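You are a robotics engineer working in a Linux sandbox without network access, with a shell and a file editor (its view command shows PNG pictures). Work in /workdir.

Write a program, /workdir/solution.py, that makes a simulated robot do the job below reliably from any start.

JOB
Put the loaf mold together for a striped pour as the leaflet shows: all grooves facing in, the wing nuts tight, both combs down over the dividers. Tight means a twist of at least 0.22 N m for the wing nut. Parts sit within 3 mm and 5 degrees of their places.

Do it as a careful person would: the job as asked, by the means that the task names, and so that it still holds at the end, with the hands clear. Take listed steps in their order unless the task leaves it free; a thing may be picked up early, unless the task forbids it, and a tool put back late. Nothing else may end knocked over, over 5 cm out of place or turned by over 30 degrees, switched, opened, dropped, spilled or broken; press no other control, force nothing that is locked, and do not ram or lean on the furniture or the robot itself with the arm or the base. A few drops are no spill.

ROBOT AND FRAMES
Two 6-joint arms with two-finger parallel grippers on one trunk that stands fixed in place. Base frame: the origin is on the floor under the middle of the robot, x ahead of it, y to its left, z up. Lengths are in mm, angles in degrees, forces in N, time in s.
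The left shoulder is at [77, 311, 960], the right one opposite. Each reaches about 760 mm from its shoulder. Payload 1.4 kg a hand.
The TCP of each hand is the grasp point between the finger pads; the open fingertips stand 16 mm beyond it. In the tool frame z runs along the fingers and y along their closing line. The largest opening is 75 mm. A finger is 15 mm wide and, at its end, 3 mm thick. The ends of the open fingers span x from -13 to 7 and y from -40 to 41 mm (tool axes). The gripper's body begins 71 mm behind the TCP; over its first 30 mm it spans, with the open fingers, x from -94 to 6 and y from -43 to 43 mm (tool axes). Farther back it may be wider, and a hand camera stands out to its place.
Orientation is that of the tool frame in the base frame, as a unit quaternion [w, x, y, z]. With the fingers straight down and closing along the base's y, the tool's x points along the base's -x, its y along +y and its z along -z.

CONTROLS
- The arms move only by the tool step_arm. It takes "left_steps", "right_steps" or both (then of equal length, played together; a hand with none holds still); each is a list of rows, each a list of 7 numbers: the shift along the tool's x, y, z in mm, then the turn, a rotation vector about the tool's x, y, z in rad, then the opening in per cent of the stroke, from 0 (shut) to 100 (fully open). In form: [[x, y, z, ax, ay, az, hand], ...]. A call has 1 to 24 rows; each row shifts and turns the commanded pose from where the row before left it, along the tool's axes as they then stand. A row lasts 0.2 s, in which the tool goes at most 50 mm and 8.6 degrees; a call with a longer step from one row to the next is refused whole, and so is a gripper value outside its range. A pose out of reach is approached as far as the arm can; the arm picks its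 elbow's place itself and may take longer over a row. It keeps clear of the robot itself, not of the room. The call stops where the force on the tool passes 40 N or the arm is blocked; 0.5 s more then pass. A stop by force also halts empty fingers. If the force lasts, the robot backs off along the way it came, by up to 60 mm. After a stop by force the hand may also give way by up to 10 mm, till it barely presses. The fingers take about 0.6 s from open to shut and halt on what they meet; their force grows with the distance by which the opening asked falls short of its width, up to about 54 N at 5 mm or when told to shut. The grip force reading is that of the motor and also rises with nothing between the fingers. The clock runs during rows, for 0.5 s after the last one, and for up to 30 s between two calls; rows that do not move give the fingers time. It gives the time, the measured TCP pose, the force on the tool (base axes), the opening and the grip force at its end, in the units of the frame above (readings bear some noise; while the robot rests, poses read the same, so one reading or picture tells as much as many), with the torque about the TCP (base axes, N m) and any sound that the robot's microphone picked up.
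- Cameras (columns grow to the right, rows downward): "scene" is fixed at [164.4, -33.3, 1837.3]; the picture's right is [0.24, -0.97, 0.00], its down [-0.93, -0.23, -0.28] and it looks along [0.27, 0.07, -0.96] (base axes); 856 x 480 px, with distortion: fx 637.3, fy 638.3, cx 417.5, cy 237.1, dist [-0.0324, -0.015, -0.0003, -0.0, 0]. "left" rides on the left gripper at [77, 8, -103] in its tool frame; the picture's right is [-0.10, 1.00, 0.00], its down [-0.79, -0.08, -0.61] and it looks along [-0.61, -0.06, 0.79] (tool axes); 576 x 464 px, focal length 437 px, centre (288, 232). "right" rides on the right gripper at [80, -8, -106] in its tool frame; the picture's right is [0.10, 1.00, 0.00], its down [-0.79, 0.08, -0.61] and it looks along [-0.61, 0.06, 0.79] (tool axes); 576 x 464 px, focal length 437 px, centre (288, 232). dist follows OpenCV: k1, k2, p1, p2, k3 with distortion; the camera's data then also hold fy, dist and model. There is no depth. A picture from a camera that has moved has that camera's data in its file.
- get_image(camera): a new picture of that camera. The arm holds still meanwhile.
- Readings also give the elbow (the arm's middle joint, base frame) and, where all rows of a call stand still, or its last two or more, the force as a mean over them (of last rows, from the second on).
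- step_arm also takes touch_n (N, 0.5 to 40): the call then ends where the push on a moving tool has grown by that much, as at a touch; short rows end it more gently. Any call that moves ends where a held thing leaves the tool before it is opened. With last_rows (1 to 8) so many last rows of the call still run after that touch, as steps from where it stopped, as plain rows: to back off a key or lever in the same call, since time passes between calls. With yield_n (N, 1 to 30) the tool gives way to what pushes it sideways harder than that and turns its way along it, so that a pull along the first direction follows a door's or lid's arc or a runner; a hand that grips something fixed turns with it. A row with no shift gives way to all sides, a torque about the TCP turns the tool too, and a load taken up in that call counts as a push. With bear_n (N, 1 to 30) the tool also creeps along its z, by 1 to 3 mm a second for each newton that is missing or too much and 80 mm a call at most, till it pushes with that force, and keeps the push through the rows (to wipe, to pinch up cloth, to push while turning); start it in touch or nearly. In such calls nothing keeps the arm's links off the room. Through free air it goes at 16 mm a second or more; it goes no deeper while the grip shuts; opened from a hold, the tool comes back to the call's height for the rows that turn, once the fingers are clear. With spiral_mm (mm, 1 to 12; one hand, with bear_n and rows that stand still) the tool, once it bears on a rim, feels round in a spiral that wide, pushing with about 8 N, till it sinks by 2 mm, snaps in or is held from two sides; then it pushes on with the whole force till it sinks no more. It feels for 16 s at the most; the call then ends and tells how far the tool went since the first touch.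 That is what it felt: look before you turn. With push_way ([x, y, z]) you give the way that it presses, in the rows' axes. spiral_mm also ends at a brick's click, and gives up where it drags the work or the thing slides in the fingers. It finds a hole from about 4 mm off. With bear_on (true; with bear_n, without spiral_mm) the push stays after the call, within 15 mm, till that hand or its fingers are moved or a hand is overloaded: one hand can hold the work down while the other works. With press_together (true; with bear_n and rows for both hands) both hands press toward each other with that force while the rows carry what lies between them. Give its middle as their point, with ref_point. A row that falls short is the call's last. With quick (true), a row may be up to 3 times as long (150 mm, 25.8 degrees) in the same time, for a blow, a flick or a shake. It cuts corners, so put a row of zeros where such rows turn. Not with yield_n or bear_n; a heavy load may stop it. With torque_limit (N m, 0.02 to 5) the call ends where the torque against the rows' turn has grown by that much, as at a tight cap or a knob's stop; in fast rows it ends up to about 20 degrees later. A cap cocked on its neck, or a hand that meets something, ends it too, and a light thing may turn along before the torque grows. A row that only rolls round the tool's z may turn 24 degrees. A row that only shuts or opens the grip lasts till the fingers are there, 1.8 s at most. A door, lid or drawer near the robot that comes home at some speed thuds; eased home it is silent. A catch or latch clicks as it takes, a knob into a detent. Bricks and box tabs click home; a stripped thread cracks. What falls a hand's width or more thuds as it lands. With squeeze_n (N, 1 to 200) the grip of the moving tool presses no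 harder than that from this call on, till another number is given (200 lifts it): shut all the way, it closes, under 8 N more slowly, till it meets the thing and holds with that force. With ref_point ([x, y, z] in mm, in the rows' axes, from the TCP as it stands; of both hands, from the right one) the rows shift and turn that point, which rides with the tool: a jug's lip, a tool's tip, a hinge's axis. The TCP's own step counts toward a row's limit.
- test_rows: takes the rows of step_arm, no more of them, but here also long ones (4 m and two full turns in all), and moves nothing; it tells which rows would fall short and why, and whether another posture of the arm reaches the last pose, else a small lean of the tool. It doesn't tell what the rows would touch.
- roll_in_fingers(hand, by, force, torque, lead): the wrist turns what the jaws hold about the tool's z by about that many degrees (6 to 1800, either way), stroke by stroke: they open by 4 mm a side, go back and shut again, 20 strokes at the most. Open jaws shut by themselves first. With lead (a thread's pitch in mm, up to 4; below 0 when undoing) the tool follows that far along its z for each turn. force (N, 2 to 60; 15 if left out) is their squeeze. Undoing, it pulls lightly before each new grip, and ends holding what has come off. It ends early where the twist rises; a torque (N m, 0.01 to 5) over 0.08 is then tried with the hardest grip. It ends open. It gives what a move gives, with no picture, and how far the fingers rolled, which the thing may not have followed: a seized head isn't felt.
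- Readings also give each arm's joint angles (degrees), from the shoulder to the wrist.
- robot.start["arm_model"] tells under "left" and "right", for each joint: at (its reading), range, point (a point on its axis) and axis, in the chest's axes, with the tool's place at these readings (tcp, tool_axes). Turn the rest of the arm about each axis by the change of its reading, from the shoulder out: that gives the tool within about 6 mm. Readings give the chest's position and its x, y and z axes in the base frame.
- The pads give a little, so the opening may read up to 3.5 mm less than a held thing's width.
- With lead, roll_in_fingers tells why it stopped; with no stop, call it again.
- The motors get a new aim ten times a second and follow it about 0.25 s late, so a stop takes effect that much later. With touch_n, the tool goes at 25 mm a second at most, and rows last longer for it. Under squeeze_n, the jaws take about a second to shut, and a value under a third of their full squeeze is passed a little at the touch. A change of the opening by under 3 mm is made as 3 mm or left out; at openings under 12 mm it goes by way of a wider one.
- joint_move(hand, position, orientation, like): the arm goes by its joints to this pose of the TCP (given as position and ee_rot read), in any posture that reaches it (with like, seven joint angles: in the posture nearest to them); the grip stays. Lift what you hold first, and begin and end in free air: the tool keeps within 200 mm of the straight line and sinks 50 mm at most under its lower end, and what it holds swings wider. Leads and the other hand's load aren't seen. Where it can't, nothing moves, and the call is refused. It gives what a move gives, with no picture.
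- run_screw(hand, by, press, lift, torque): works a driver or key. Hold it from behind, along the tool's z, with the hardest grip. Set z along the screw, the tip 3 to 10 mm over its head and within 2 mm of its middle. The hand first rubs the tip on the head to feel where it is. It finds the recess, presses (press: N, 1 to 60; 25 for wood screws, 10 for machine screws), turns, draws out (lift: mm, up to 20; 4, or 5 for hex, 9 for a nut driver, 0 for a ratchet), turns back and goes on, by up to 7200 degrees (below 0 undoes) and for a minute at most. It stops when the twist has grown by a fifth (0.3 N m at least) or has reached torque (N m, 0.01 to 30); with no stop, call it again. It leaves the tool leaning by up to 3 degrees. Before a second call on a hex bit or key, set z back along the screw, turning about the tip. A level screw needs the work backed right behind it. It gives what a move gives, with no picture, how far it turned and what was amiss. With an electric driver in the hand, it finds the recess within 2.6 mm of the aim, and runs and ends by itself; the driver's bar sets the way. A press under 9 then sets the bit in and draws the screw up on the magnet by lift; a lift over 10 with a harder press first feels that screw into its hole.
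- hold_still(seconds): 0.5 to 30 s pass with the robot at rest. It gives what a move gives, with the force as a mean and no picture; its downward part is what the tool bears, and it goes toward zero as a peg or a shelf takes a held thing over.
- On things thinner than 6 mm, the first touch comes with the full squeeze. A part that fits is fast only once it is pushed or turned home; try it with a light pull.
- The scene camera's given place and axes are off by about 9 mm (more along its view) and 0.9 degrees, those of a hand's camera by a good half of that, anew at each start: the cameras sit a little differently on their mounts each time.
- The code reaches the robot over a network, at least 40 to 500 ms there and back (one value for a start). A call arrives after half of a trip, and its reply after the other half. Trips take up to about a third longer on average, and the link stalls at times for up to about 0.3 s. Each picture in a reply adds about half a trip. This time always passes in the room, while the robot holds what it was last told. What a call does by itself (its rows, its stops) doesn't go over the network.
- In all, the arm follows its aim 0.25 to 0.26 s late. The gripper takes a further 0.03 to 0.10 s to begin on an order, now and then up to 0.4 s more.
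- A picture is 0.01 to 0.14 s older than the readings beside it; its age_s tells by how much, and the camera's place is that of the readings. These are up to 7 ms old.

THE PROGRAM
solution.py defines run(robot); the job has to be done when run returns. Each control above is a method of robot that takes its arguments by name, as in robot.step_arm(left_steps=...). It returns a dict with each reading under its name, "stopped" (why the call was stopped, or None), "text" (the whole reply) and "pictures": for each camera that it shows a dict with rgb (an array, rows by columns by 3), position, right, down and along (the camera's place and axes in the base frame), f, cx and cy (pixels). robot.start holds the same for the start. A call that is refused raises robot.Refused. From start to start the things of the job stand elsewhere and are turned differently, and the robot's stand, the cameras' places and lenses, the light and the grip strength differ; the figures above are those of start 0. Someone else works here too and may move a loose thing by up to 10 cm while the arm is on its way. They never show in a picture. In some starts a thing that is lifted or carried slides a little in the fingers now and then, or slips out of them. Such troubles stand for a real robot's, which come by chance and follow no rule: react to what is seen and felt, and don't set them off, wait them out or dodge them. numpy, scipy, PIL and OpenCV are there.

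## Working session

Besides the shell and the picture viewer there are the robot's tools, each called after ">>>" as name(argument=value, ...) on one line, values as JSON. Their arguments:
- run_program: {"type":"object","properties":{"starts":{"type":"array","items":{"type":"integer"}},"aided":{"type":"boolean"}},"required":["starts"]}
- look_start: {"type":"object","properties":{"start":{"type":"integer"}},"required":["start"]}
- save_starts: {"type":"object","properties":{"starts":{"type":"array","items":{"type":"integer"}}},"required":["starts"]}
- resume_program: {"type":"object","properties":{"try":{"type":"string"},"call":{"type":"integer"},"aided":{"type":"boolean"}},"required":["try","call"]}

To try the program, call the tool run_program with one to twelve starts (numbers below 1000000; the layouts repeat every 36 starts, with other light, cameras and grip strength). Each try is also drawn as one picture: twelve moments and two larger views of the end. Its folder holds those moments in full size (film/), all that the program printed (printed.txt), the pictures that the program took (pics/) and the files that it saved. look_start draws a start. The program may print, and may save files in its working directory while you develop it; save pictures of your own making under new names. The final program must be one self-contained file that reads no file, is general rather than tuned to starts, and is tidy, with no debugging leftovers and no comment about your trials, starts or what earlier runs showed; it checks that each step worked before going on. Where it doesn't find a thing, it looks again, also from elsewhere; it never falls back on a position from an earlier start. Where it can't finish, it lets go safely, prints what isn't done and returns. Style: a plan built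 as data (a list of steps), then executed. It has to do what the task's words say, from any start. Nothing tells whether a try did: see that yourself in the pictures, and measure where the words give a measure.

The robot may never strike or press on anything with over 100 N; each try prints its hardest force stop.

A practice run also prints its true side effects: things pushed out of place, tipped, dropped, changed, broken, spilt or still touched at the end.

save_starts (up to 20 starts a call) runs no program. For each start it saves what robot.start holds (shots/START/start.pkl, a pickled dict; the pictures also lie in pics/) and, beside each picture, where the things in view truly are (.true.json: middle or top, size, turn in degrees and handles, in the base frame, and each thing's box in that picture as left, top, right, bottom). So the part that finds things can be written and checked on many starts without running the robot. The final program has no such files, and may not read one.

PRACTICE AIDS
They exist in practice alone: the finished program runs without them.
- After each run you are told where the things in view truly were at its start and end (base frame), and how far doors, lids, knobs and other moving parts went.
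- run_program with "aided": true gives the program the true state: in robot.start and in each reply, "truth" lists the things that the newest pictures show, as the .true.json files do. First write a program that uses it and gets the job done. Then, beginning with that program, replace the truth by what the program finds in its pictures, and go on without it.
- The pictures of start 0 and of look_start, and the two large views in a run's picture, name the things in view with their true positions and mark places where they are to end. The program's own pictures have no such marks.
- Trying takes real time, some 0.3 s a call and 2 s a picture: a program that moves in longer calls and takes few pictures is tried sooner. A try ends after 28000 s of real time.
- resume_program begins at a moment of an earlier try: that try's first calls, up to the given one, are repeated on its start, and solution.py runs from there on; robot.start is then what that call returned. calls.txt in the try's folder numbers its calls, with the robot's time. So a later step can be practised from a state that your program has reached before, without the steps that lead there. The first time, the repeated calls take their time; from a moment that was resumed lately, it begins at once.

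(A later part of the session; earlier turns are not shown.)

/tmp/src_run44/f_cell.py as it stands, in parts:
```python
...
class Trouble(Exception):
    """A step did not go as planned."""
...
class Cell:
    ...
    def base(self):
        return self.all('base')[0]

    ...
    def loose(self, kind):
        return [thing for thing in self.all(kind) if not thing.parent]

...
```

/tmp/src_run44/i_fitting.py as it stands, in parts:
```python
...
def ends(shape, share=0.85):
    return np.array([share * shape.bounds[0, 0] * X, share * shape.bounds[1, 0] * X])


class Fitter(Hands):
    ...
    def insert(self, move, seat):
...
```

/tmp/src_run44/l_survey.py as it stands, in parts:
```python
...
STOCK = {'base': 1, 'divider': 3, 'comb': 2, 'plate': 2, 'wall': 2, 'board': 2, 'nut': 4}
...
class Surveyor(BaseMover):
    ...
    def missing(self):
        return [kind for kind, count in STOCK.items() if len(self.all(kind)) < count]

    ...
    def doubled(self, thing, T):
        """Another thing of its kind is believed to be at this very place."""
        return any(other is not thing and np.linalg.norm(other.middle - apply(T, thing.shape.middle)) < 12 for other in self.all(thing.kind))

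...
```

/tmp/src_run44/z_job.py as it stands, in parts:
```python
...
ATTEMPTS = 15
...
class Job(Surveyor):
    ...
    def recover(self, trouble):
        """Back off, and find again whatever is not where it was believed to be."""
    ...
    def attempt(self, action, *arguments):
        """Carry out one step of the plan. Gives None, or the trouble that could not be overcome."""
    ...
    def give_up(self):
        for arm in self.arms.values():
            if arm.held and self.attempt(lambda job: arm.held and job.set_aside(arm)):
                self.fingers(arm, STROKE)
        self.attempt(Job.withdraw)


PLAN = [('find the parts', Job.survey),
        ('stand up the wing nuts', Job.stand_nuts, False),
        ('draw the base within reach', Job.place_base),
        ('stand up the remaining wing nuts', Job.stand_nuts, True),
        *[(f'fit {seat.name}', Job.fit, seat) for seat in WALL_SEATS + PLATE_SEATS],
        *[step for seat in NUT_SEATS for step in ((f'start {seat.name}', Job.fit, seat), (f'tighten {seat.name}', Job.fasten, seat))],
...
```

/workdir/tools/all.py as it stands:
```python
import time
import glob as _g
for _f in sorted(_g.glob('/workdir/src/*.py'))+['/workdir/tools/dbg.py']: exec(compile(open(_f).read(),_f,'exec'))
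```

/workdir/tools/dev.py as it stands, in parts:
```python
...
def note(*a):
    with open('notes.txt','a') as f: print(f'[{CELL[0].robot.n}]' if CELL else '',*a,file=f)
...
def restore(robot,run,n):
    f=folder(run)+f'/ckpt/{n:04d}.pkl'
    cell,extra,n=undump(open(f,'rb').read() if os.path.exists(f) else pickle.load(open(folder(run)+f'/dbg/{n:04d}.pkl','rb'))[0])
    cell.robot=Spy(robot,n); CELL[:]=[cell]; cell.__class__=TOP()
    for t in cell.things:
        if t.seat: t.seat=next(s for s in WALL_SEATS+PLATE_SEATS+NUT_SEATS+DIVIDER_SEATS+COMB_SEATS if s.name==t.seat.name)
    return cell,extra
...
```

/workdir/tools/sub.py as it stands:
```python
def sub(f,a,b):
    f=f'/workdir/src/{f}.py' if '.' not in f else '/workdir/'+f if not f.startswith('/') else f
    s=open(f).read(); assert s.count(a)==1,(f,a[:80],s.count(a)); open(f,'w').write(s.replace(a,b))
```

```bash
cd /workdir && for f in 029_start113 032_start123 034_start136; do echo == $f; grep -n -B6 -A4 "dropped base" runs/$f/notes.txt | cut -c1-140; done; sed -n 345,380p src/g_plan.py; cat src/k_base.py | head -90
```

```text
== 029_start113
1-[0] STEP 0 find the parts cpu 0
2-[1]    votes base [0.] [6.9  8.52]
3-[1]    found base [521.05 137.64 789.  ] 102 1.0 0.91 206 9
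4-[4]   examine base [521.05 137.64 791.  ]
5-[6]    votes base [0.] [-7.78 22.6 ]
6:[6]    dropped base [512.85 125.15 788.99]
7-[6]    votes base [0.] [17.77 15.56]
8-[6]    found base [513.63 124.13 789.04] 99 1.0 0.98 192 15
9-[6]   examine base [513.63 124.13 791.04]
10-[8]    votes base [0.] [33.76 27.74]
== 032_start123
1-[0] STEP 0 find the parts cpu 0
2-[4]   cover ['base']
3-[6]    votes base [0.] [-20.24   5.36]
4-[6]    found base [548.58  12.12 788.99] 91 1.0 0.99 151 28
5-[6]   examine base [548.58  12.12 790.99]
6-[9]    votes base [0.] [-5.69 18.78]
7:[9]    dropped base [545.33  12.69 788.99]
8-[9]    votes base [0.] [14.55 13.42]
9-[9]    found base [545.55  12.92 789.01] 91 1.0 0.99 202 8
10-[9]   examine base [545.55  12.92 791.01]
11-[11]    votes base [0.] [29.28 24.16]
== 034_start136
1-[0] STEP 0 find the parts cpu 0
2-[4]   cover ['base']
3-[6]    votes base [0.] [ 15.58 -16.41]
4-[6]    found base [470.55  34.61 788.99] -7 1.0 0.9 224 10
5-[6]   examine base [470.55  34.61 790.99]
6-[8]    votes base [0.] [ 20.63 -14.2 ]
7:[8]    dropped base [470.07  35.6  788.99]
8-[8]    votes base [0.] [16.05 13.53]
9-[8]    found base [468.48  36.44 788.88] -6 1.0 0.91 220 9
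10-[8]   examine base [468.48  36.44 790.88]
11-[10]    votes base [0.] [40.95 30.16]
        return None

    def awkwardness(self, point):
        """How hemmed in, or how far out of reach, a part would be at this point."""
        dot, tall = placed(np.zeros((1, 2, 3)), frame(None, point + 60 * Z)), self.obstacles[tops(self.obstacles) > point[2] + 25]
        far = min(np.linalg.norm((point - shoulder(hand))[:2]) for hand in SIDE)
        return (110 - separation(dot, tall, 110)) / 10 + max(0, far - 450) / 10 + max(0, 60 - self.cell.table.inset(point)) / 10

    def sweep(self):
        """A stroke of the fingertips that slides the part to where it is easier to get at. The move's pose is the tool's last."""
        thing, rng, moves = self.thing, self.cell.rng, []
        own, floor = placed(thing.shape.hull, thing.T), self.cell.floor(thing.middle[None, :2])[0]
        others = self.cell.obstacles([thing])
        others = others[tops(others) > floor + 4]
        # A nut may spin as it is pushed, so it is its middle that keeps a wing's length from other things.
        body, clear = (thing.shape.middle + np.zeros((1, 2, 3)), 24) if self.kind == 'nut' else (thing.shape.hull, 6)
        room, inset = min(clear, separation(placed(body, thing.T), others)), self.cell.table.inset(thing.middle)
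        inset = np.clip(30, min(70, inset - 3), inset + 10)
        for _ in range(4000):
            bearing = rng.uniform(0, 360) if self.kind == 'nut' else heading(thing.T[:3, 0]) + 90 * rng.integers(4)
            arm, stroke = list(self.spaces)[rng.integers(2)], level(bearing) * rng.uniform(20, 80)
            way = stations(thing.T, shifted(thing.T, stroke), 10.0)
            if self.cell.table.inset(thing.middle + stroke) < inset or any(separation(placed(body, T), others) < room - 1 for T in way):
                continue
            R = turn(level(rng.uniform(0, 360)), rng.uniform(0, 62)) @ turn(Z, rng.uniform(0, 360)) @ TOOL_DOWN
            tips = np.vstack([FINGERTIP + s * (SWEEP_OPENING / 2 + 3) * Y for s in BOTH]) @ R.T
            T = frame(R, [*(thing.middle - tips.mean(0))[:2], floor + min(3.0, thing.shape.bounds[1, 1] - 1.5) - tips[:, 2].min()])
            if slack(arm.tool.solve(T)) < 0:
                continue
            first = next(pose for pose in (shifted(T, -back * level(bearing)) for back in range(12, 400, 4))
                         if separation(placed(arm.hull(SWEEP_OPENING), pose), own) > 4)
            last = shifted(first, stroke + 4 * level(bearing))
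            cost = self.awkwardness(thing.middle + stroke) + self.whim() + apart(first, T)[0] / 15
            for share in (0, 1, 0.5, 0.25, 0.75):
                cost += strain(self.spaces[arm], between(first, last, share), SWEEP_OPENING, LIFT) / 5 if cost < math.inf else 0
            if cost < math.inf:


# ---------------------------------------------------------------- drawing the base within reach

STUD_TOPS = np.array([seat.place for seat in NUT_SEATS])
TOW_OPENING = 30.0


def site_cost(T):
    """How awkward the work is with the base at T: its studs have to be near enough, yet clear of the robot."""
    studs = apply(T, STUD_TOPS)
    far = np.min([np.linalg.norm((studs - shoulder(hand))[:, :2], axis=1) for hand in SIDE], 0).max()
    askew = wrap(heading(T[:3, 0]) - 90, 180)
    return (max(0, far - 435) / 18) ** 2 + (max(0, 290 - studs[:, 0].min()) / 15) ** 2 + (askew / 75) ** 2


class Tow:
    """One hand's hold on a stud. It keeps its bearing to the shoulder while the stud turns between the pads."""

    def __init__(self, arm, stud, roll, lean):
        self.arm, self.stud, self.roll, self.lean = arm, stud, roll, lean
        self.cost, self.boxes = (roll / 60) ** 2 + (lean / 30) ** 2, []

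    def pose(self, base):
        top = apply(base, self.stud)
        return pinch(top, -Z, level(heading(top - shoulder(self.arm.hand)) + self.roll + 90), -self.lean, 24.0, [-3, 0, 3])

    def rate(self, way, obstacles):
        """Note the arm's boxes for as much of the way as it can follow."""
        for base in way:
            space = Space(self.arm, np.vstack([obstacles, placed(SHAPES['base'].hull, base)]))
            cost = strain(space, self.pose(base), TOW_OPENING, 40.0)
            if cost == math.inf:
                break
            self.cost += cost / len(way)
            self.boxes.append(self.arm.boxes(self.arm.tool.solve(self.pose(base)), TOW_OPENING))
        return self


class BaseMover(NutRunner):
    """Slides the base, by two of its studs, to where both arms can work on it."""

    def choose_site(self):
        """The best place that the base can be slid to, and the loose parts that lie in the way."""
        base, slab = self.base, self.base.shape.hull[:1]
        loose = self.all('nut') + self.all('wall')
        fixed = self.obstacles([base] + loose)
        fixed = fixed[tops(fixed) > TABLE + 4]
        room = separation(placed(slab, base.T), fixed)
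        middle = np.clip(np.mean([board.T[1, 3] for board in self.all('board')] or base.T[1, 3]), base.T[1, 3] - 100, base.T[1, 3] + 100)
        sites = [frame(turn(Z, yaw) @ base.T[:3, :3], [x, middle + y, TABLE])
                 for x in range(330, 471, 10) for y in range(-60, 61, 10) for yaw in range(-90, 91, 6)]
        costs = [1 + site_cost(T) + np.dot(apart(base.T, T), [1 / 300, 1 / 100]) for T in sites]
        best = (site_cost(base.T), base.T, [])
        for k in np.argsort(costs):
            if costs[k] >= best[0]:
                break
            overhang = max(0, -self.table.inset(apply(sites[k], base.shape.corners)).min())
            if overhang > 28:
                continue
            swept = [placed(slab, T) for T in stations(base.T, sites[k], 30.0)]
            rooms = [separation(boxes, fixed) for boxes in swept]
            if rooms[-1] < 10 or min(rooms) < min(8, room - 2):
                continue
            in_way = [thing for thing in loose if separation(placed(thing.shape.hull, thing.T), np.vstack(swept[1:])) < 8]
            cost = costs[k] + (overhang / 15) ** 2 + 12 / rooms[-1] + sum(0.3 + 3 * thing.failures for thing in in_way)
            if cost < best[0]:
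                best = (cost, sites[k], in_way)
        return best[1:]

    def choose_tows(self, site):
        """The two holds that get the base farthest toward the site, and where that is."""
        way, obstacles = stations(self.base.T, site, 30.0), self.obstacles([self.base])
        left, right = ([Tow(arm, stud, roll, lean).rate(way, obstacles) for stud in STUD_TOPS
                        for roll in range(-60, 61, 20) for lean in range(0, 45, 11)] for arm in self.arms.values())
        for count in range(len(way), 1, -1):
            pairs = [(a, b) for a in left if len(a.boxes) >= count for b in right if len(b.boxes) >= count]
            for a, b in sorted(pairs, key=lambda pair: pair[0].cost + pair[1].cost):
                if np.abs(a.stud - b.stud).max() > 0 and all(separation(a.boxes[k], b.boxes[k]) > (20 if k else 34) for k in range(count)):
                    return (a, b), way[count - 1]
        raise Trouble('the base cannot be drawn nearer')

    def tow(self, site):
        base = self.base
        tows, goal = self.choose_tows(site)
        note('TOW', dT(base.T, site), dT(goal, site), [(t.stud[:2], t.roll, t.lean) for t in tows])
        for tow in tows:
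            self.reach(tow.arm, shifted(tow.pose(base.T), 40 * Z), TOW_OPENING)
            if not self.expect(tow.arm, base):
                raise Lost(base)
```

```bash
cd /workdir && for f in runs/03[6-9]_*/notes.txt runs/04[01]_*/notes.txt; do grep -H -B4 "TROUBLE lost sight of a nut" $f | grep -v votes; done 2>/dev/null | sed 's/runs\///; s/\/notes.txt//' | cut -c1-150 | awk 'BEGIN{RS="--\n"} /in hand|lifted/ {print}' | head -120
```

```text
039_start184-[955]    follow nut 0.6 False
039_start184-[955]    follow nut 0.63 False
039_start184-[956]    follow nut 0.39 False
039_start184-[956]    follow nut 0.47 False
039_start184:[956] TROUBLE lost sight of a nut
041_start222-[950]    line up [-0.18  2.24  0.64  0.76  0.69 -0.  ] 2.24
041_start222-[952]    line up [ 0.48  1.26  4.18  0.3   0.04 -0.  ] 1.35
041_start222-[954]    line up [-0.54 -0.56  4.   -0.25 -0.05 -0.  ] 0.78
041_start222-[956]    line up [-0.44  0.28  4.2   0.   -0.08  0.  ] 0.53
041_start222:[958] TROUBLE lost sight of a nut
041_start227-[166]    at grip [ 1.   -0.46 -3.89  0.19  0.12 -0.22]
041_start227-[168]    shut p[ 438.1 -423.7  758.5] aim-read[ 1.1  3.5 -7.7] F[-1.1  0.5  2.9] M[0.01 0.06 0.  ] gap 33.8 g 15.4 
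041_start227-[169]    lifted p[ 440.4 -423.5  782.8] aim-read[0. 0. 0.] F[ 1.3 -0.5  0.2] M[-0.01  0.01  0.  ] gap 16.6 g 0.1 stopped in row 4 (right 
041_start227:[169] TROUBLE lost sight of a nut

041_start227-[217] TAKE nut right [ 437.03 -431.41  747.64] lean 20 [ 0.3  -0.95  0.01] 35.0
041_start227-[225]    at grip [ 1.4   0.41 -2.7   0.01  0.56  0.28]
041_start227-[227]    shut p[ 442.8 -428.5  758.4] aim-read[-1.9  1.9 -6.1] F[0.8 1.1 2.1] M[0.04 0.06 0.03] gap 33.2 g 15.8 
041_start227-[228]    lifted p[ 444.3 -427.7  777.6] aim-read[0. 0. 0.] F[1.  0.3 0. ] M[0.01 0.03 0.02] gap 0.0 g 46.2 stopped in row 3 (right hand):
041_start227:[228] TROUBLE lost sight of a nut

041_start228-[737] TAKE nut right [ 474.63 -440.44  749.54] lean 8 [-0.   -0.01 -1.  ] 35.0
041_start228-[742]    follow nut 0.1 False
041_start228-[742]    follow nut 0.1 False
041_start228:[743] TROUBLE lost sight of a nut
041_start230-[88] TAKE nut left [433.66 100.94 748.11] lean 7 [-0.   -1.    0.01] 11.5
041_start230-[93]    follow nut 0.08 False
041_start230-[93]    follow nut 0.1 False
041_start230:[94] TROUBLE lost sight of a nut
041_start234-[119]    at grip [ 1.54  0.71 -2.13  0.09  0.04 -0.19]
041_start234-[121]    shut p[ 337.3 -371.1  765.8] aim-read[-4.2  1.4 -7.2] F[ 0.2 -0.9  3. ] M[-0.04 -0.03 -0.02] gap 33.4 g 15.6 
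041_start234-[122]    lifted p[ 338.8 -370.3  785.8] aim-read[0. 0. 0.] F[ 0.3 -0.7 -0.6] M[ 0.04 -0.01  0.01] gap 20.7 g 0.1 stopped in row 3 (right 
041_start234:[122] TROUBLE lost sight of a nut

041_start234-[990]    follow nut 0.45 False
041_start234-[990]    follow nut 0.5 False
041_start234-[992]    follow nut 0.46 False
041_start234-[992]    follow nut 0.46 False
041_start234:[993] TROUBLE lost sight of a nut
041_start247-[79]    at grip [ 1.11 -0.02 -1.25  0.11  0.58 -0.31]
041_start247-[81]    shut p[389.5 452.  765.7] aim-read[-3.2 -2.7 -7. ] F[-0.2  0.3  2.6] M[0.   0.01 0.04] gap 33.8 g 14.9 
041_start247-[82]    lifted p[390.4 452.1 788.8] aim-read[0. 0. 0.] F[1.8 0.7 0.1] M[0.02 0.   0.02] gap 15.8 g 0.2 stopped in row 3 (left hand): the 
041_start247:[82] TROUBLE lost sight of a nut

041_start247-[1013] STEP 14 start wing nut 4 cpu 104
041_start247-[1013] TAKE nut right [ 398.65 -229.45  757.59] lean 36 [ 0. -0. -1.] 35.0
041_start247-[1016]    follow nut 0.38 False
041_start247-[1016]    follow nut 0.39 False
041_start247:[1017] TROUBLE lost sight of a nut
041_start253-[65]    in hand [-0.11  0.13 -0.72  0.14  1.38  2.71]
041_start253-[65] PUT nut [ 312.93 -436.04  748.  ]
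041_start253-[71]    down [-0.9   0.42 -0.58  0.04 -0.03  0.  ] p[ 312.9 -436.8  770. ] aim-read[-0.6 -0.4 -2. ] F[0.4 0.9 1.6] M[-0.02 -0.04 -0.01] g
041_start253-[75] TAKE nut right [ 405.09 -237.8   747.42] lean 11 [0.28 0.95 0.09] 34.0
041_start253:[82] TROUBLE lost sight of a nut

041_start253-[168]    in hand [-1.67 -3.86  0.36  0.83  4.5  -2.17]
041_start253-[168] PUT nut [470.1  140.99 748.  ]
041_start253-[173]    down [-0.95 -0.1   1.92  0.02  0.47 -0.07] p[469.1 139.1 774.2] aim-read[-0.5  0.4 -2.9] F[-0.5 -0.1  0.9] M[-0.03 -0.02  0.  ] 
041_start253-[177] TAKE nut right [ 405.02 -237.95  747.28] lean 13 [0.28 0.94 0.18] 34.0
041_start253:[183] TROUBLE lost sight of a nut

041_start253-[345] TAKE nut right [ 334.3  -520.55  746.92] lean 16 [ 0.28 -0.96 -0.01] 35.0
041_start253-[355]    at grip [ 0.44  1.3  -2.31 -0.39 -0.02  0.02]
041_start253-[357]    shut p[ 332.5 -529.4  757.4] aim-read[-3.9  4.  -7.6] F[ 0.1 -1.   3.2] M[-0.01  0.02 -0.03] gap 33.4 g 15.3 
041_start253-[358]    lifted p[ 332.5 -530.1  780. ] aim-read[0. 0. 0.] F[-1.   0.6  0.2] M[-0.02  0.    0.  ] gap 0.0 g 40.8 stopped in row 3 (right 
041_start253:[358] TROUBLE lost sight of a nut

041_start253-[378]    at grip [-0.16 -0.08  0.25  0.2  -0.12 -0.28]
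041_start253-[380]    shut p[ 337.2 -532.3  756.8] aim-read[-4.1  2.6 -4.8] F[-1.1  0.1  2.1] M[-0.05  0.   -0.02] gap 33.8 g 14.2 
041_start253-[381]    lifted p[ 338.4 -532.7  803.5] aim-read[0. 0. 0.] F[ 1.  -1.2  0.2] M[ 0.    0.01 -0.02] gap 19.4 g 0.1 stopped in row 6 (right 
041_start253:[381] TROUBLE lost sight of a nut

041_start253-[595]    at grip [ 0.91 -0.78 -1.85  0.2   0.61 -0.37]
041_start253-[597]    shut p[ 357.8 -533.7  757.6] aim-read[-2.  -0.2 -6.4] F[-0.7 -0.3  2.8] M[0.01 0.01 0.  ] gap 33.8 g 16.0 
041_start253-[598]    lifted p[ 359.4 -534.2  781.2] aim-read[0. 0. 0.] F[-0.7  0.7  1.3] M[-0.01 -0.05  0.  ] gap 17.1 g 0.0 stopped in row 4 (right 
041_start253:[598] TROUBLE lost sight of a nut

041_start253-[618]    at grip [-0.11 -0.18  0.15 -0.    0.05  0.16]
041_start253-[620]    shut p[ 362.  -538.3  757. ] aim-read[-2.8  3.7 -5.2] F[-0.1  1.   2. ] M[-0.02 -0.01 -0.02] gap 33.8 g 15.3 
041_start253-[621]    lifted p[ 362.6 -540.2  780.4] aim-read[0. 0. 0.] F[-0.6  1.4 -0.1] M[-0.03 -0.01 -0.02] gap 16.3 g 0.0 stopped in row 4 (right 
041_start253:[621] TROUBLE lost sight of a nut

041_start253-[644]    at grip [ 0.35  0.77  0.96 -0.06  0.07 -0.06]
041_start253-[646]    shut p[ 365.4 -541.6  756.8] aim-read[-2.5  1.7 -4.8] F[ 0.5 -0.7  3.1] M[0.05 0.06 0.04] gap 33.8 g 15.9 
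041_start253-[647]    lifted p[ 368.  -544.3  802.5] aim-read[0. 0. 0.] F[ 1.1 -1.2  0.3] M[0.04 0.01 0.01] gap 21.7 g 0.0 stopped in row 6 (right han
041_start253:[647] TROUBLE lost sight of a nut
```

```bash
cd /workdir && cat tools/mk.py; ls exp | tr '\n' ' '; cat exp/j1.py 2>/dev/null; grep -c "cannot find" runs/*/notes.txt | grep -v ":0"
```

```text
# mk.py EXP [assignments]: solution.py that runs exp/EXP.py under the harness;  mk.py final: the real thing
import sys,glob
if sys.argv[1]=='final':
    open('/workdir/solution.py','w').write(''.join(l for f in sorted(glob.glob('/workdir/src/*.py')) for l in open(f) if not l.strip().startswith('note(')))
else:
    open('/workdir/solution.py','w').write(f'''import sys,types
M=types.ModuleType('sol'); sys.modules['sol']=M
for f in ('tools/all.py','tools/dev.py','exp/{sys.argv[1]}.py'): exec(compile(open('/workdir/'+f).read(),'/workdir/'+f,'exec'),M.__dict__)
exec({';'.join(sys.argv[2:])!r},M.__dict__)
def run(robot):
    try: M.run(robot)
    except Exception:
        import traceback; s=traceback.format_exc(); open('notes.txt','a').write(s); print('CRASH',s[-160:])
''')
b1.py e1.py e2.py e3.py e4.py e5.py fit0.py g1.py h1.py i1.py j1.py mini.py n1.py n2.py n3.py n4.py n5.py n6.py n7.py nlib.py p1.py s1.py s_block.py s_start.py s_tips.py s_tips2.py t_17.py t_arm.py t_arm2.py t_ba.py t_base.py t_class.py t_clip.py t_conf.py t_dbg.py t_det.py t_det2.py t_dims.py t_edge.py t_ekf.py t_far.py t_finger0.py t_finger1.py t_from.py t_full.py t_hole.py t_meet.py t_n.py t_nut0.py t_p2.py t_plan.py t_play.py t_play2.py t_play3.py t_space.py t_stand.py t_stat.py t_state.py t_stud.py t_table.py t_trunk.py t_vote.py t_w.py t_w2.py t_why.py t_wood.py FROM=None; STOP=None; FIRST=None
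def run(robot):
    t0=time.process_time()
    if FROM: job,first=restore(robot,*FROM)
    else: job=Job(Spy(robot)); CELL[:]=[job]; first=0
    for index,(name,action,*arguments) in list(enumerate(PLAN))[FIRST or first or 0:STOP]:
        TAG[0]=name; ckpt(job,index); note('STEP',index,name,'cpu',round(time.process_time()-t0))
        trouble=job.attempt(action,*arguments)
        if index==0: note('REPORT',report(job,start_no()))
        if trouble:
            print('STOPPED at',name,trouble); note('STOPPED',name,trouble); return
    note('DONE')
runs/028_start41/notes.txt:2
runs/029_start108/notes.txt:6
runs/029_start110/notes.txt:14
runs/029_start111/notes.txt:6
runs/029_start112/notes.txt:6
runs/029_start113/notes.txt:14
runs/029_start116/notes.txt:10
runs/032_start125/notes.txt:2
runs/034_start136/notes.txt:2
```

```bash
cd /workdir && python - <<'E'
import sys; sys.path.insert(0,'tools')
from sub import sub
sub('l_survey', """            if not thing.parent and (thing.misses >= min(2, thing.sightings) or thing.ends.min() < -2.5 or self.doubled(thing, thing.T)):
""", """            certain = thing.parent or self.surveyed and thing.kind == 'base'
            if not certain and (thing.misses >= min(2, thing.sightings) or thing.ends.min() < -2.5 or self.doubled(thing, thing.T)):
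""")
sub('l_survey', """class Surveyor(BaseMover):
""", """class NotFound(Trouble):
    \"\"\"A search of the table has left something missing.\"\"\"


class Surveyor(BaseMover):
""")
sub('l_survey', "raise Trouble('cannot find every ' + ', '.join(kind for kind in self.missing() if kind in kinds))",
    "raise NotFound('it cannot find every ' + ', '.join(kind for kind in self.missing() if kind in kinds))")
sub('z_job', "ATTEMPTS = 15\n", "ATTEMPTS, SEARCHES = 15, 4\n")
sub('z_job', """        trouble = None
        for _ in range(ATTEMPTS):
            try:
                self.recover(trouble)
                return action(self, *arguments)
            except (Trouble, self.robot.Refused) as error:
                trouble = error
                note('TROUBLE', error)
        return trouble
""", """        trouble, searches = None, 0
        for _ in range(ATTEMPTS):
            try:
                self.recover(trouble)
                return action(self, *arguments)
            except Exception as error:
                trouble, searches = error, searches + isinstance(error, NotFound)
                note('TROUBLE', type(error).__name__, error)
            if searches == SEARCHES:
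                break
        return trouble
""")
E
grep -n "STEP" runs/041_start222/notes.txt | sed -n 8,14p; ls runs/041_start222/ckpt | tr '\n' ' '; grep -n "def restore" -A32 tools/dev.py; cat runs/041_start222/calls.txt | head -2
```

```text
228:[384] STEP 7 fit end plate 2 cpu 85
245:[423] STEP 8 start wing nut 1 cpu 87
259:[462] STEP 9 tighten wing nut 1 cpu 90
300:[587] STEP 10 start wing nut 2 cpu 92
311:[618] STEP 11 tighten wing nut 2 cpu 95
351:[737] STEP 12 start wing nut 3 cpu 98
366:[781] STEP 13 tighten wing nut 3 cpu 101
0000.pkl 0049.pkl 0260.pkl 0281.pkl 0314.pkl 0349.pkl 0384.pkl 0423.pkl 0462.pkl 0587.pkl 0618.pkl 0737.pkl 0781.pkl 0915.pkl 1120.pkl 1238.pkl 1275.pkl 1316.pkl 1383.pkl 1414.pkl 1455.pkl 1467.pkl 62:def restore(robot,run,n):
63-    f=folder(run)+f'/ckpt/{n:04d}.pkl'
64-    cell,extra,n=undump(open(f,'rb').read() if os.path.exists(f) else pickle.load(open(folder(run)+f'/dbg/{n:04d}.pkl','rb'))[0])
65-    cell.robot=Spy(robot,n); CELL[:]=[cell]; cell.__class__=TOP()
66-    for t in cell.things:
67-        if t.seat: t.seat=next(s for s in WALL_SEATS+PLATE_SEATS+NUT_SEATS+DIVIDER_SEATS+COMB_SEATS if s.name==t.seat.name)
68-    return cell,extra
69-def start_no(): return int(os.getcwd().split('start')[-1].split('_')[0])
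70-def TOP():
71-    c=Cell
72-    while c.__subclasses__(): c=c.__subclasses__()[0]
73-    return c
74-def truth_cell(robot):
75-    cell=TOP()(Spy(robot)); CELL[:]=[cell]
76-    for t in all_truth(start_no()):
77-        k,T=truth_pose(t)
78-        up=inv(frame(T[:3,:3]))
79-        S=spread([2,2,.3],[.1,.1,2],up) if k not in('nut',) and t['tilt']<1 else spread(2,8 if k=='nut' else 3)
80-        cell.add(Thing(k,T),S)
81-    cell.mark_clips(); cell.surveyed=True
82-    return cell
83-def report(c,s):
84-    out=[]; left=list(c.things); A=[];B=[]
85-    for t in all_truth(s):
86-        k,T=truth_pose(t); m=apply(T,SHAPES[k].middle)
87-        for x in left:
88-            if x.kind==k and k in('base','board','plate') and np.linalg.norm(x.middle-m)<60: A.append(m[:2]);B.append(x.middle[:2])
89-    A=np.array(A);B=np.array(B);a=(A-A.mean(0))@[1,1j];b=(B-B.mean(0))@[1,1j];R=turn(Z,np.degrees(np.angle((b*a.conj()).sum())));W=frame(R,[*(B.mean(0)-R[:2,:2]@A.mean(0)),0]); out.append(f'[off {np.linalg.norm(A.mean(0)-B.mean(0)):.0f}]')
90-    for t in all_truth(s):
91-        k,T=truth_pose(t); T=W@T; m=apply(T,SHAPES[k].middle)
92-        th=min([x for x in left if x.kind==k],key=lambda x:np.linalg.norm(x.middle-m),default=None)
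93-        if th is None or np.linalg.norm(th.middle-m)>25: out.append(f'NO-{k}{m[:2].round()}'); continue
94-        left.remove(th); d=np.linalg.norm(th.middle-m); a=min(apart(th.T,T@frame(turn(ax,180 if ax is not None else 0) if ax is not None else None))[1] for ax in (None,X,Y,Z))
1 0.3 s get_image
2 1.1 s get_image
```

```bash
cd /workdir && cat > exp/k1.py <<'E'
FROM=None
def run(robot):
    global SEARCHES
    job,first=restore(robot,*FROM)
    STOCK['nut']=5; SEARCHES=2
    job.loose('nut')[0].misses=3
    for index,(name,action,*arguments) in list(enumerate(PLAN))[first:]:
        note('STEP',index,name)
        trouble=job.attempt(action,*arguments)
        if trouble:
            job.give_up()
            print(f'Stopped because {trouble}. Not done: ' + ', '.join(step[0] for step in PLAN[index:]))
            note('BASE',job.base.misses,job.base.ends,[(t.kind,t.misses) for t in job.things])
            return
        if index>first: print('went on'); return
E
python tools/mk.py k1 "FROM=('41_222',587)"
```

```text
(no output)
```

>>> resume_program(try="041_start222", call=587)

```text
start 222: the program ran to its end; ended at 1693 s after 201 calls; force stops 0; side effects: none; picture: runs/045_start222/film.png
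truly, at the start (base frame, mm): mold base middle [434.0, 97.0, 789.0], turned -15.0 degrees; long wall middle [385.0, 650.0, 775.0], turned -30.0 degrees; grooved end plate middle [494.0, 383.0, 783.0], turned -91.0 degrees; long wall middle [431.0, 458.0, 783.0], turned -1.0 degrees; grooved end plate middle [365.0, 386.0, 783.0], turned -91.0 degrees; divider middle [456.0, -63.0, 790.0], turned 0.0 degrees; divider middle [456.0, -103.0, 790.0], turned 0.0 degrees; divider middle [456.0, -143.0, 790.0], turned 0.0 degrees; spacer comb middle [471.0, -200.0, 767.0], turned -90.0 degrees; spacer comb middle [471.0, -245.0, 767.0], turned -90.0 degrees; wing nut middle [274.0, 267.0, 747.0], turned -12.0 degrees; wing nut middle [272.0, -76.0, 746.0], turned 158.0 degrees; wing nut middle [366.0, -349.0, 747.0], turned -144.0 degrees; wing nut middle [523.0, -320.0, 747.0], turned 158.0 degrees; mold divider board middle [431.0, -160.0, 754.0], turned -90.0 degrees; mold wall board middle [431.0, 430.0, 750.0], turned -91.0 degrees
truly, at the end (base frame, mm): mold base middle [382.0, 161.0, 789.0], turned -13.0 degrees; long wall middle [369.0, 102.0, 796.0], turned 167.0 degrees; grooved end plate middle [279.0, 185.0, 796.0], turned 167.0 degrees; long wall middle [396.0, 221.0, 796.0], turned -13.0 degrees; grooved end plate middle [487.0, 137.0, 796.0], turned -13.0 degrees; divider middle [456.0, -63.0, 790.0], turned 0.0 degrees; divider middle [456.0, -103.0, 790.0], turned 0.0 degrees; divider middle [456.0, -143.0, 790.0], turned 0.0 degrees; spacer comb middle [471.0, -200.0, 767.0], turned -90.0 degrees; spacer comb middle [471.0, -245.0, 767.0], turned -90.0 degrees; wing nut middle [472.0, 203.0, 840.0], turned 129.0 degrees; wing nut middle [324.0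, -319.0, 749.0], turned -24.0 degrees; wing nut middle [416.0, -338.0, 749.0], turned -143.0 degrees; wing nut middle [352.0, -251.0, 757.0], turned 174.0 degrees; mold wall board middle [431.0, 430.0, 750.0], turned -91.0 degrees; mold divider board middle [431.0, -160.0, 754.0], turned -90.0 degrees
Stopped because it cannot find every nut. Not done: start wing nut 2, tighten wing nut 2, start wing nut 3, tighten wing nut 3, start wing nut 4, tighten wing nut 4, fit divider 1, fit divider 2, fit divider 3, fit comb 1, fit comb 2, check the mold, take the hands away
```

```bash
cd /workdir && grep -v "cover\|examine\|votes" runs/045_start222/notes.txt | cut -c1-200 | tail -30; grep "votes base" runs/045_start222/notes.txt | awk 'NR%8==1' | cut -c1-80; python tools/mk.py final && python tools/lint.py && cp solution.py /tmp/final_run46.py && rm -rf /tmp/src_run46 && cp -r src /tmp/src_run46 && diff /tmp/final_run44.py solution.py
```

```text
[587] STEP 10 start wing nut 2
[587] RECOVER None ['nut']
[591]    found nut [ 327.31 -325.05  748.24] -22 1.0 0.95 29 1
[685] TROUBLE NotFound it cannot find every nut
[685] RECOVER it cannot find every nut []
[784] TROUBLE NotFound it cannot find every nut
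[788] BASE 0 [321.96 479.66] [('base', 0), ('divider', 0), ('divider', 0), ('plate', 0), ('divider', 0), ('comb', 0), ('comb', 0), ('nut', 0), ('board', 0), ('nut', 0), ('wall', 0), ('plate', 0), ('bo
[593]    votes base [0.] [135.26 147.99]
[639]    votes base [0.] [191.7  217.46]
[665]    votes base [0.] [206.65 251.19]
[700]    votes base [0.] [215.67 326.32]
[725]    votes base [0.] [289.03 352.79]
[764]    votes base [0.] [305.84 410.59]
[784]    votes base [0.] [321.96 479.66]
unused [('run', 3070)]
undefined []
3079 lines; longest 160 ; >140: 31
2618a2619,2622
> class NotFound(Trouble):
>     """A search of the table has left something missing."""
> 
> 
2751c2755,2756
<             if not thing.parent and (thing.misses >= min(2, thing.sightings) or thing.ends.min() < -2.5 or self.doubled(thing, thing.T)):
---
>             certain = thing.parent or self.surveyed and thing.kind == 'base'
>             if not certain and (thing.misses >= min(2, thing.sightings) or thing.ends.min() < -2.5 or self.doubled(thing, thing.T)):
2831c2836
<             raise Trouble('cannot find every ' + ', '.join(kind for kind in self.missing() if kind in kinds))
---
>             raise NotFound('it cannot find every ' + ', '.join(kind for kind in self.missing() if kind in kinds))
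2861c2866
< ATTEMPTS = 15
---
> ATTEMPTS, SEARCHES = 15, 4
3036c3041
<         trouble = None
---
>         trouble, searches = None, 0
3041,3042c3046,3049
<             except (Trouble, self.robot.Refused) as error:
<                 trouble = error
---
>             except Exception as error:
>                 trouble, searches = error, searches + isinstance(error, NotFound)
>             if searches == SEARCHES:
>                 break
```

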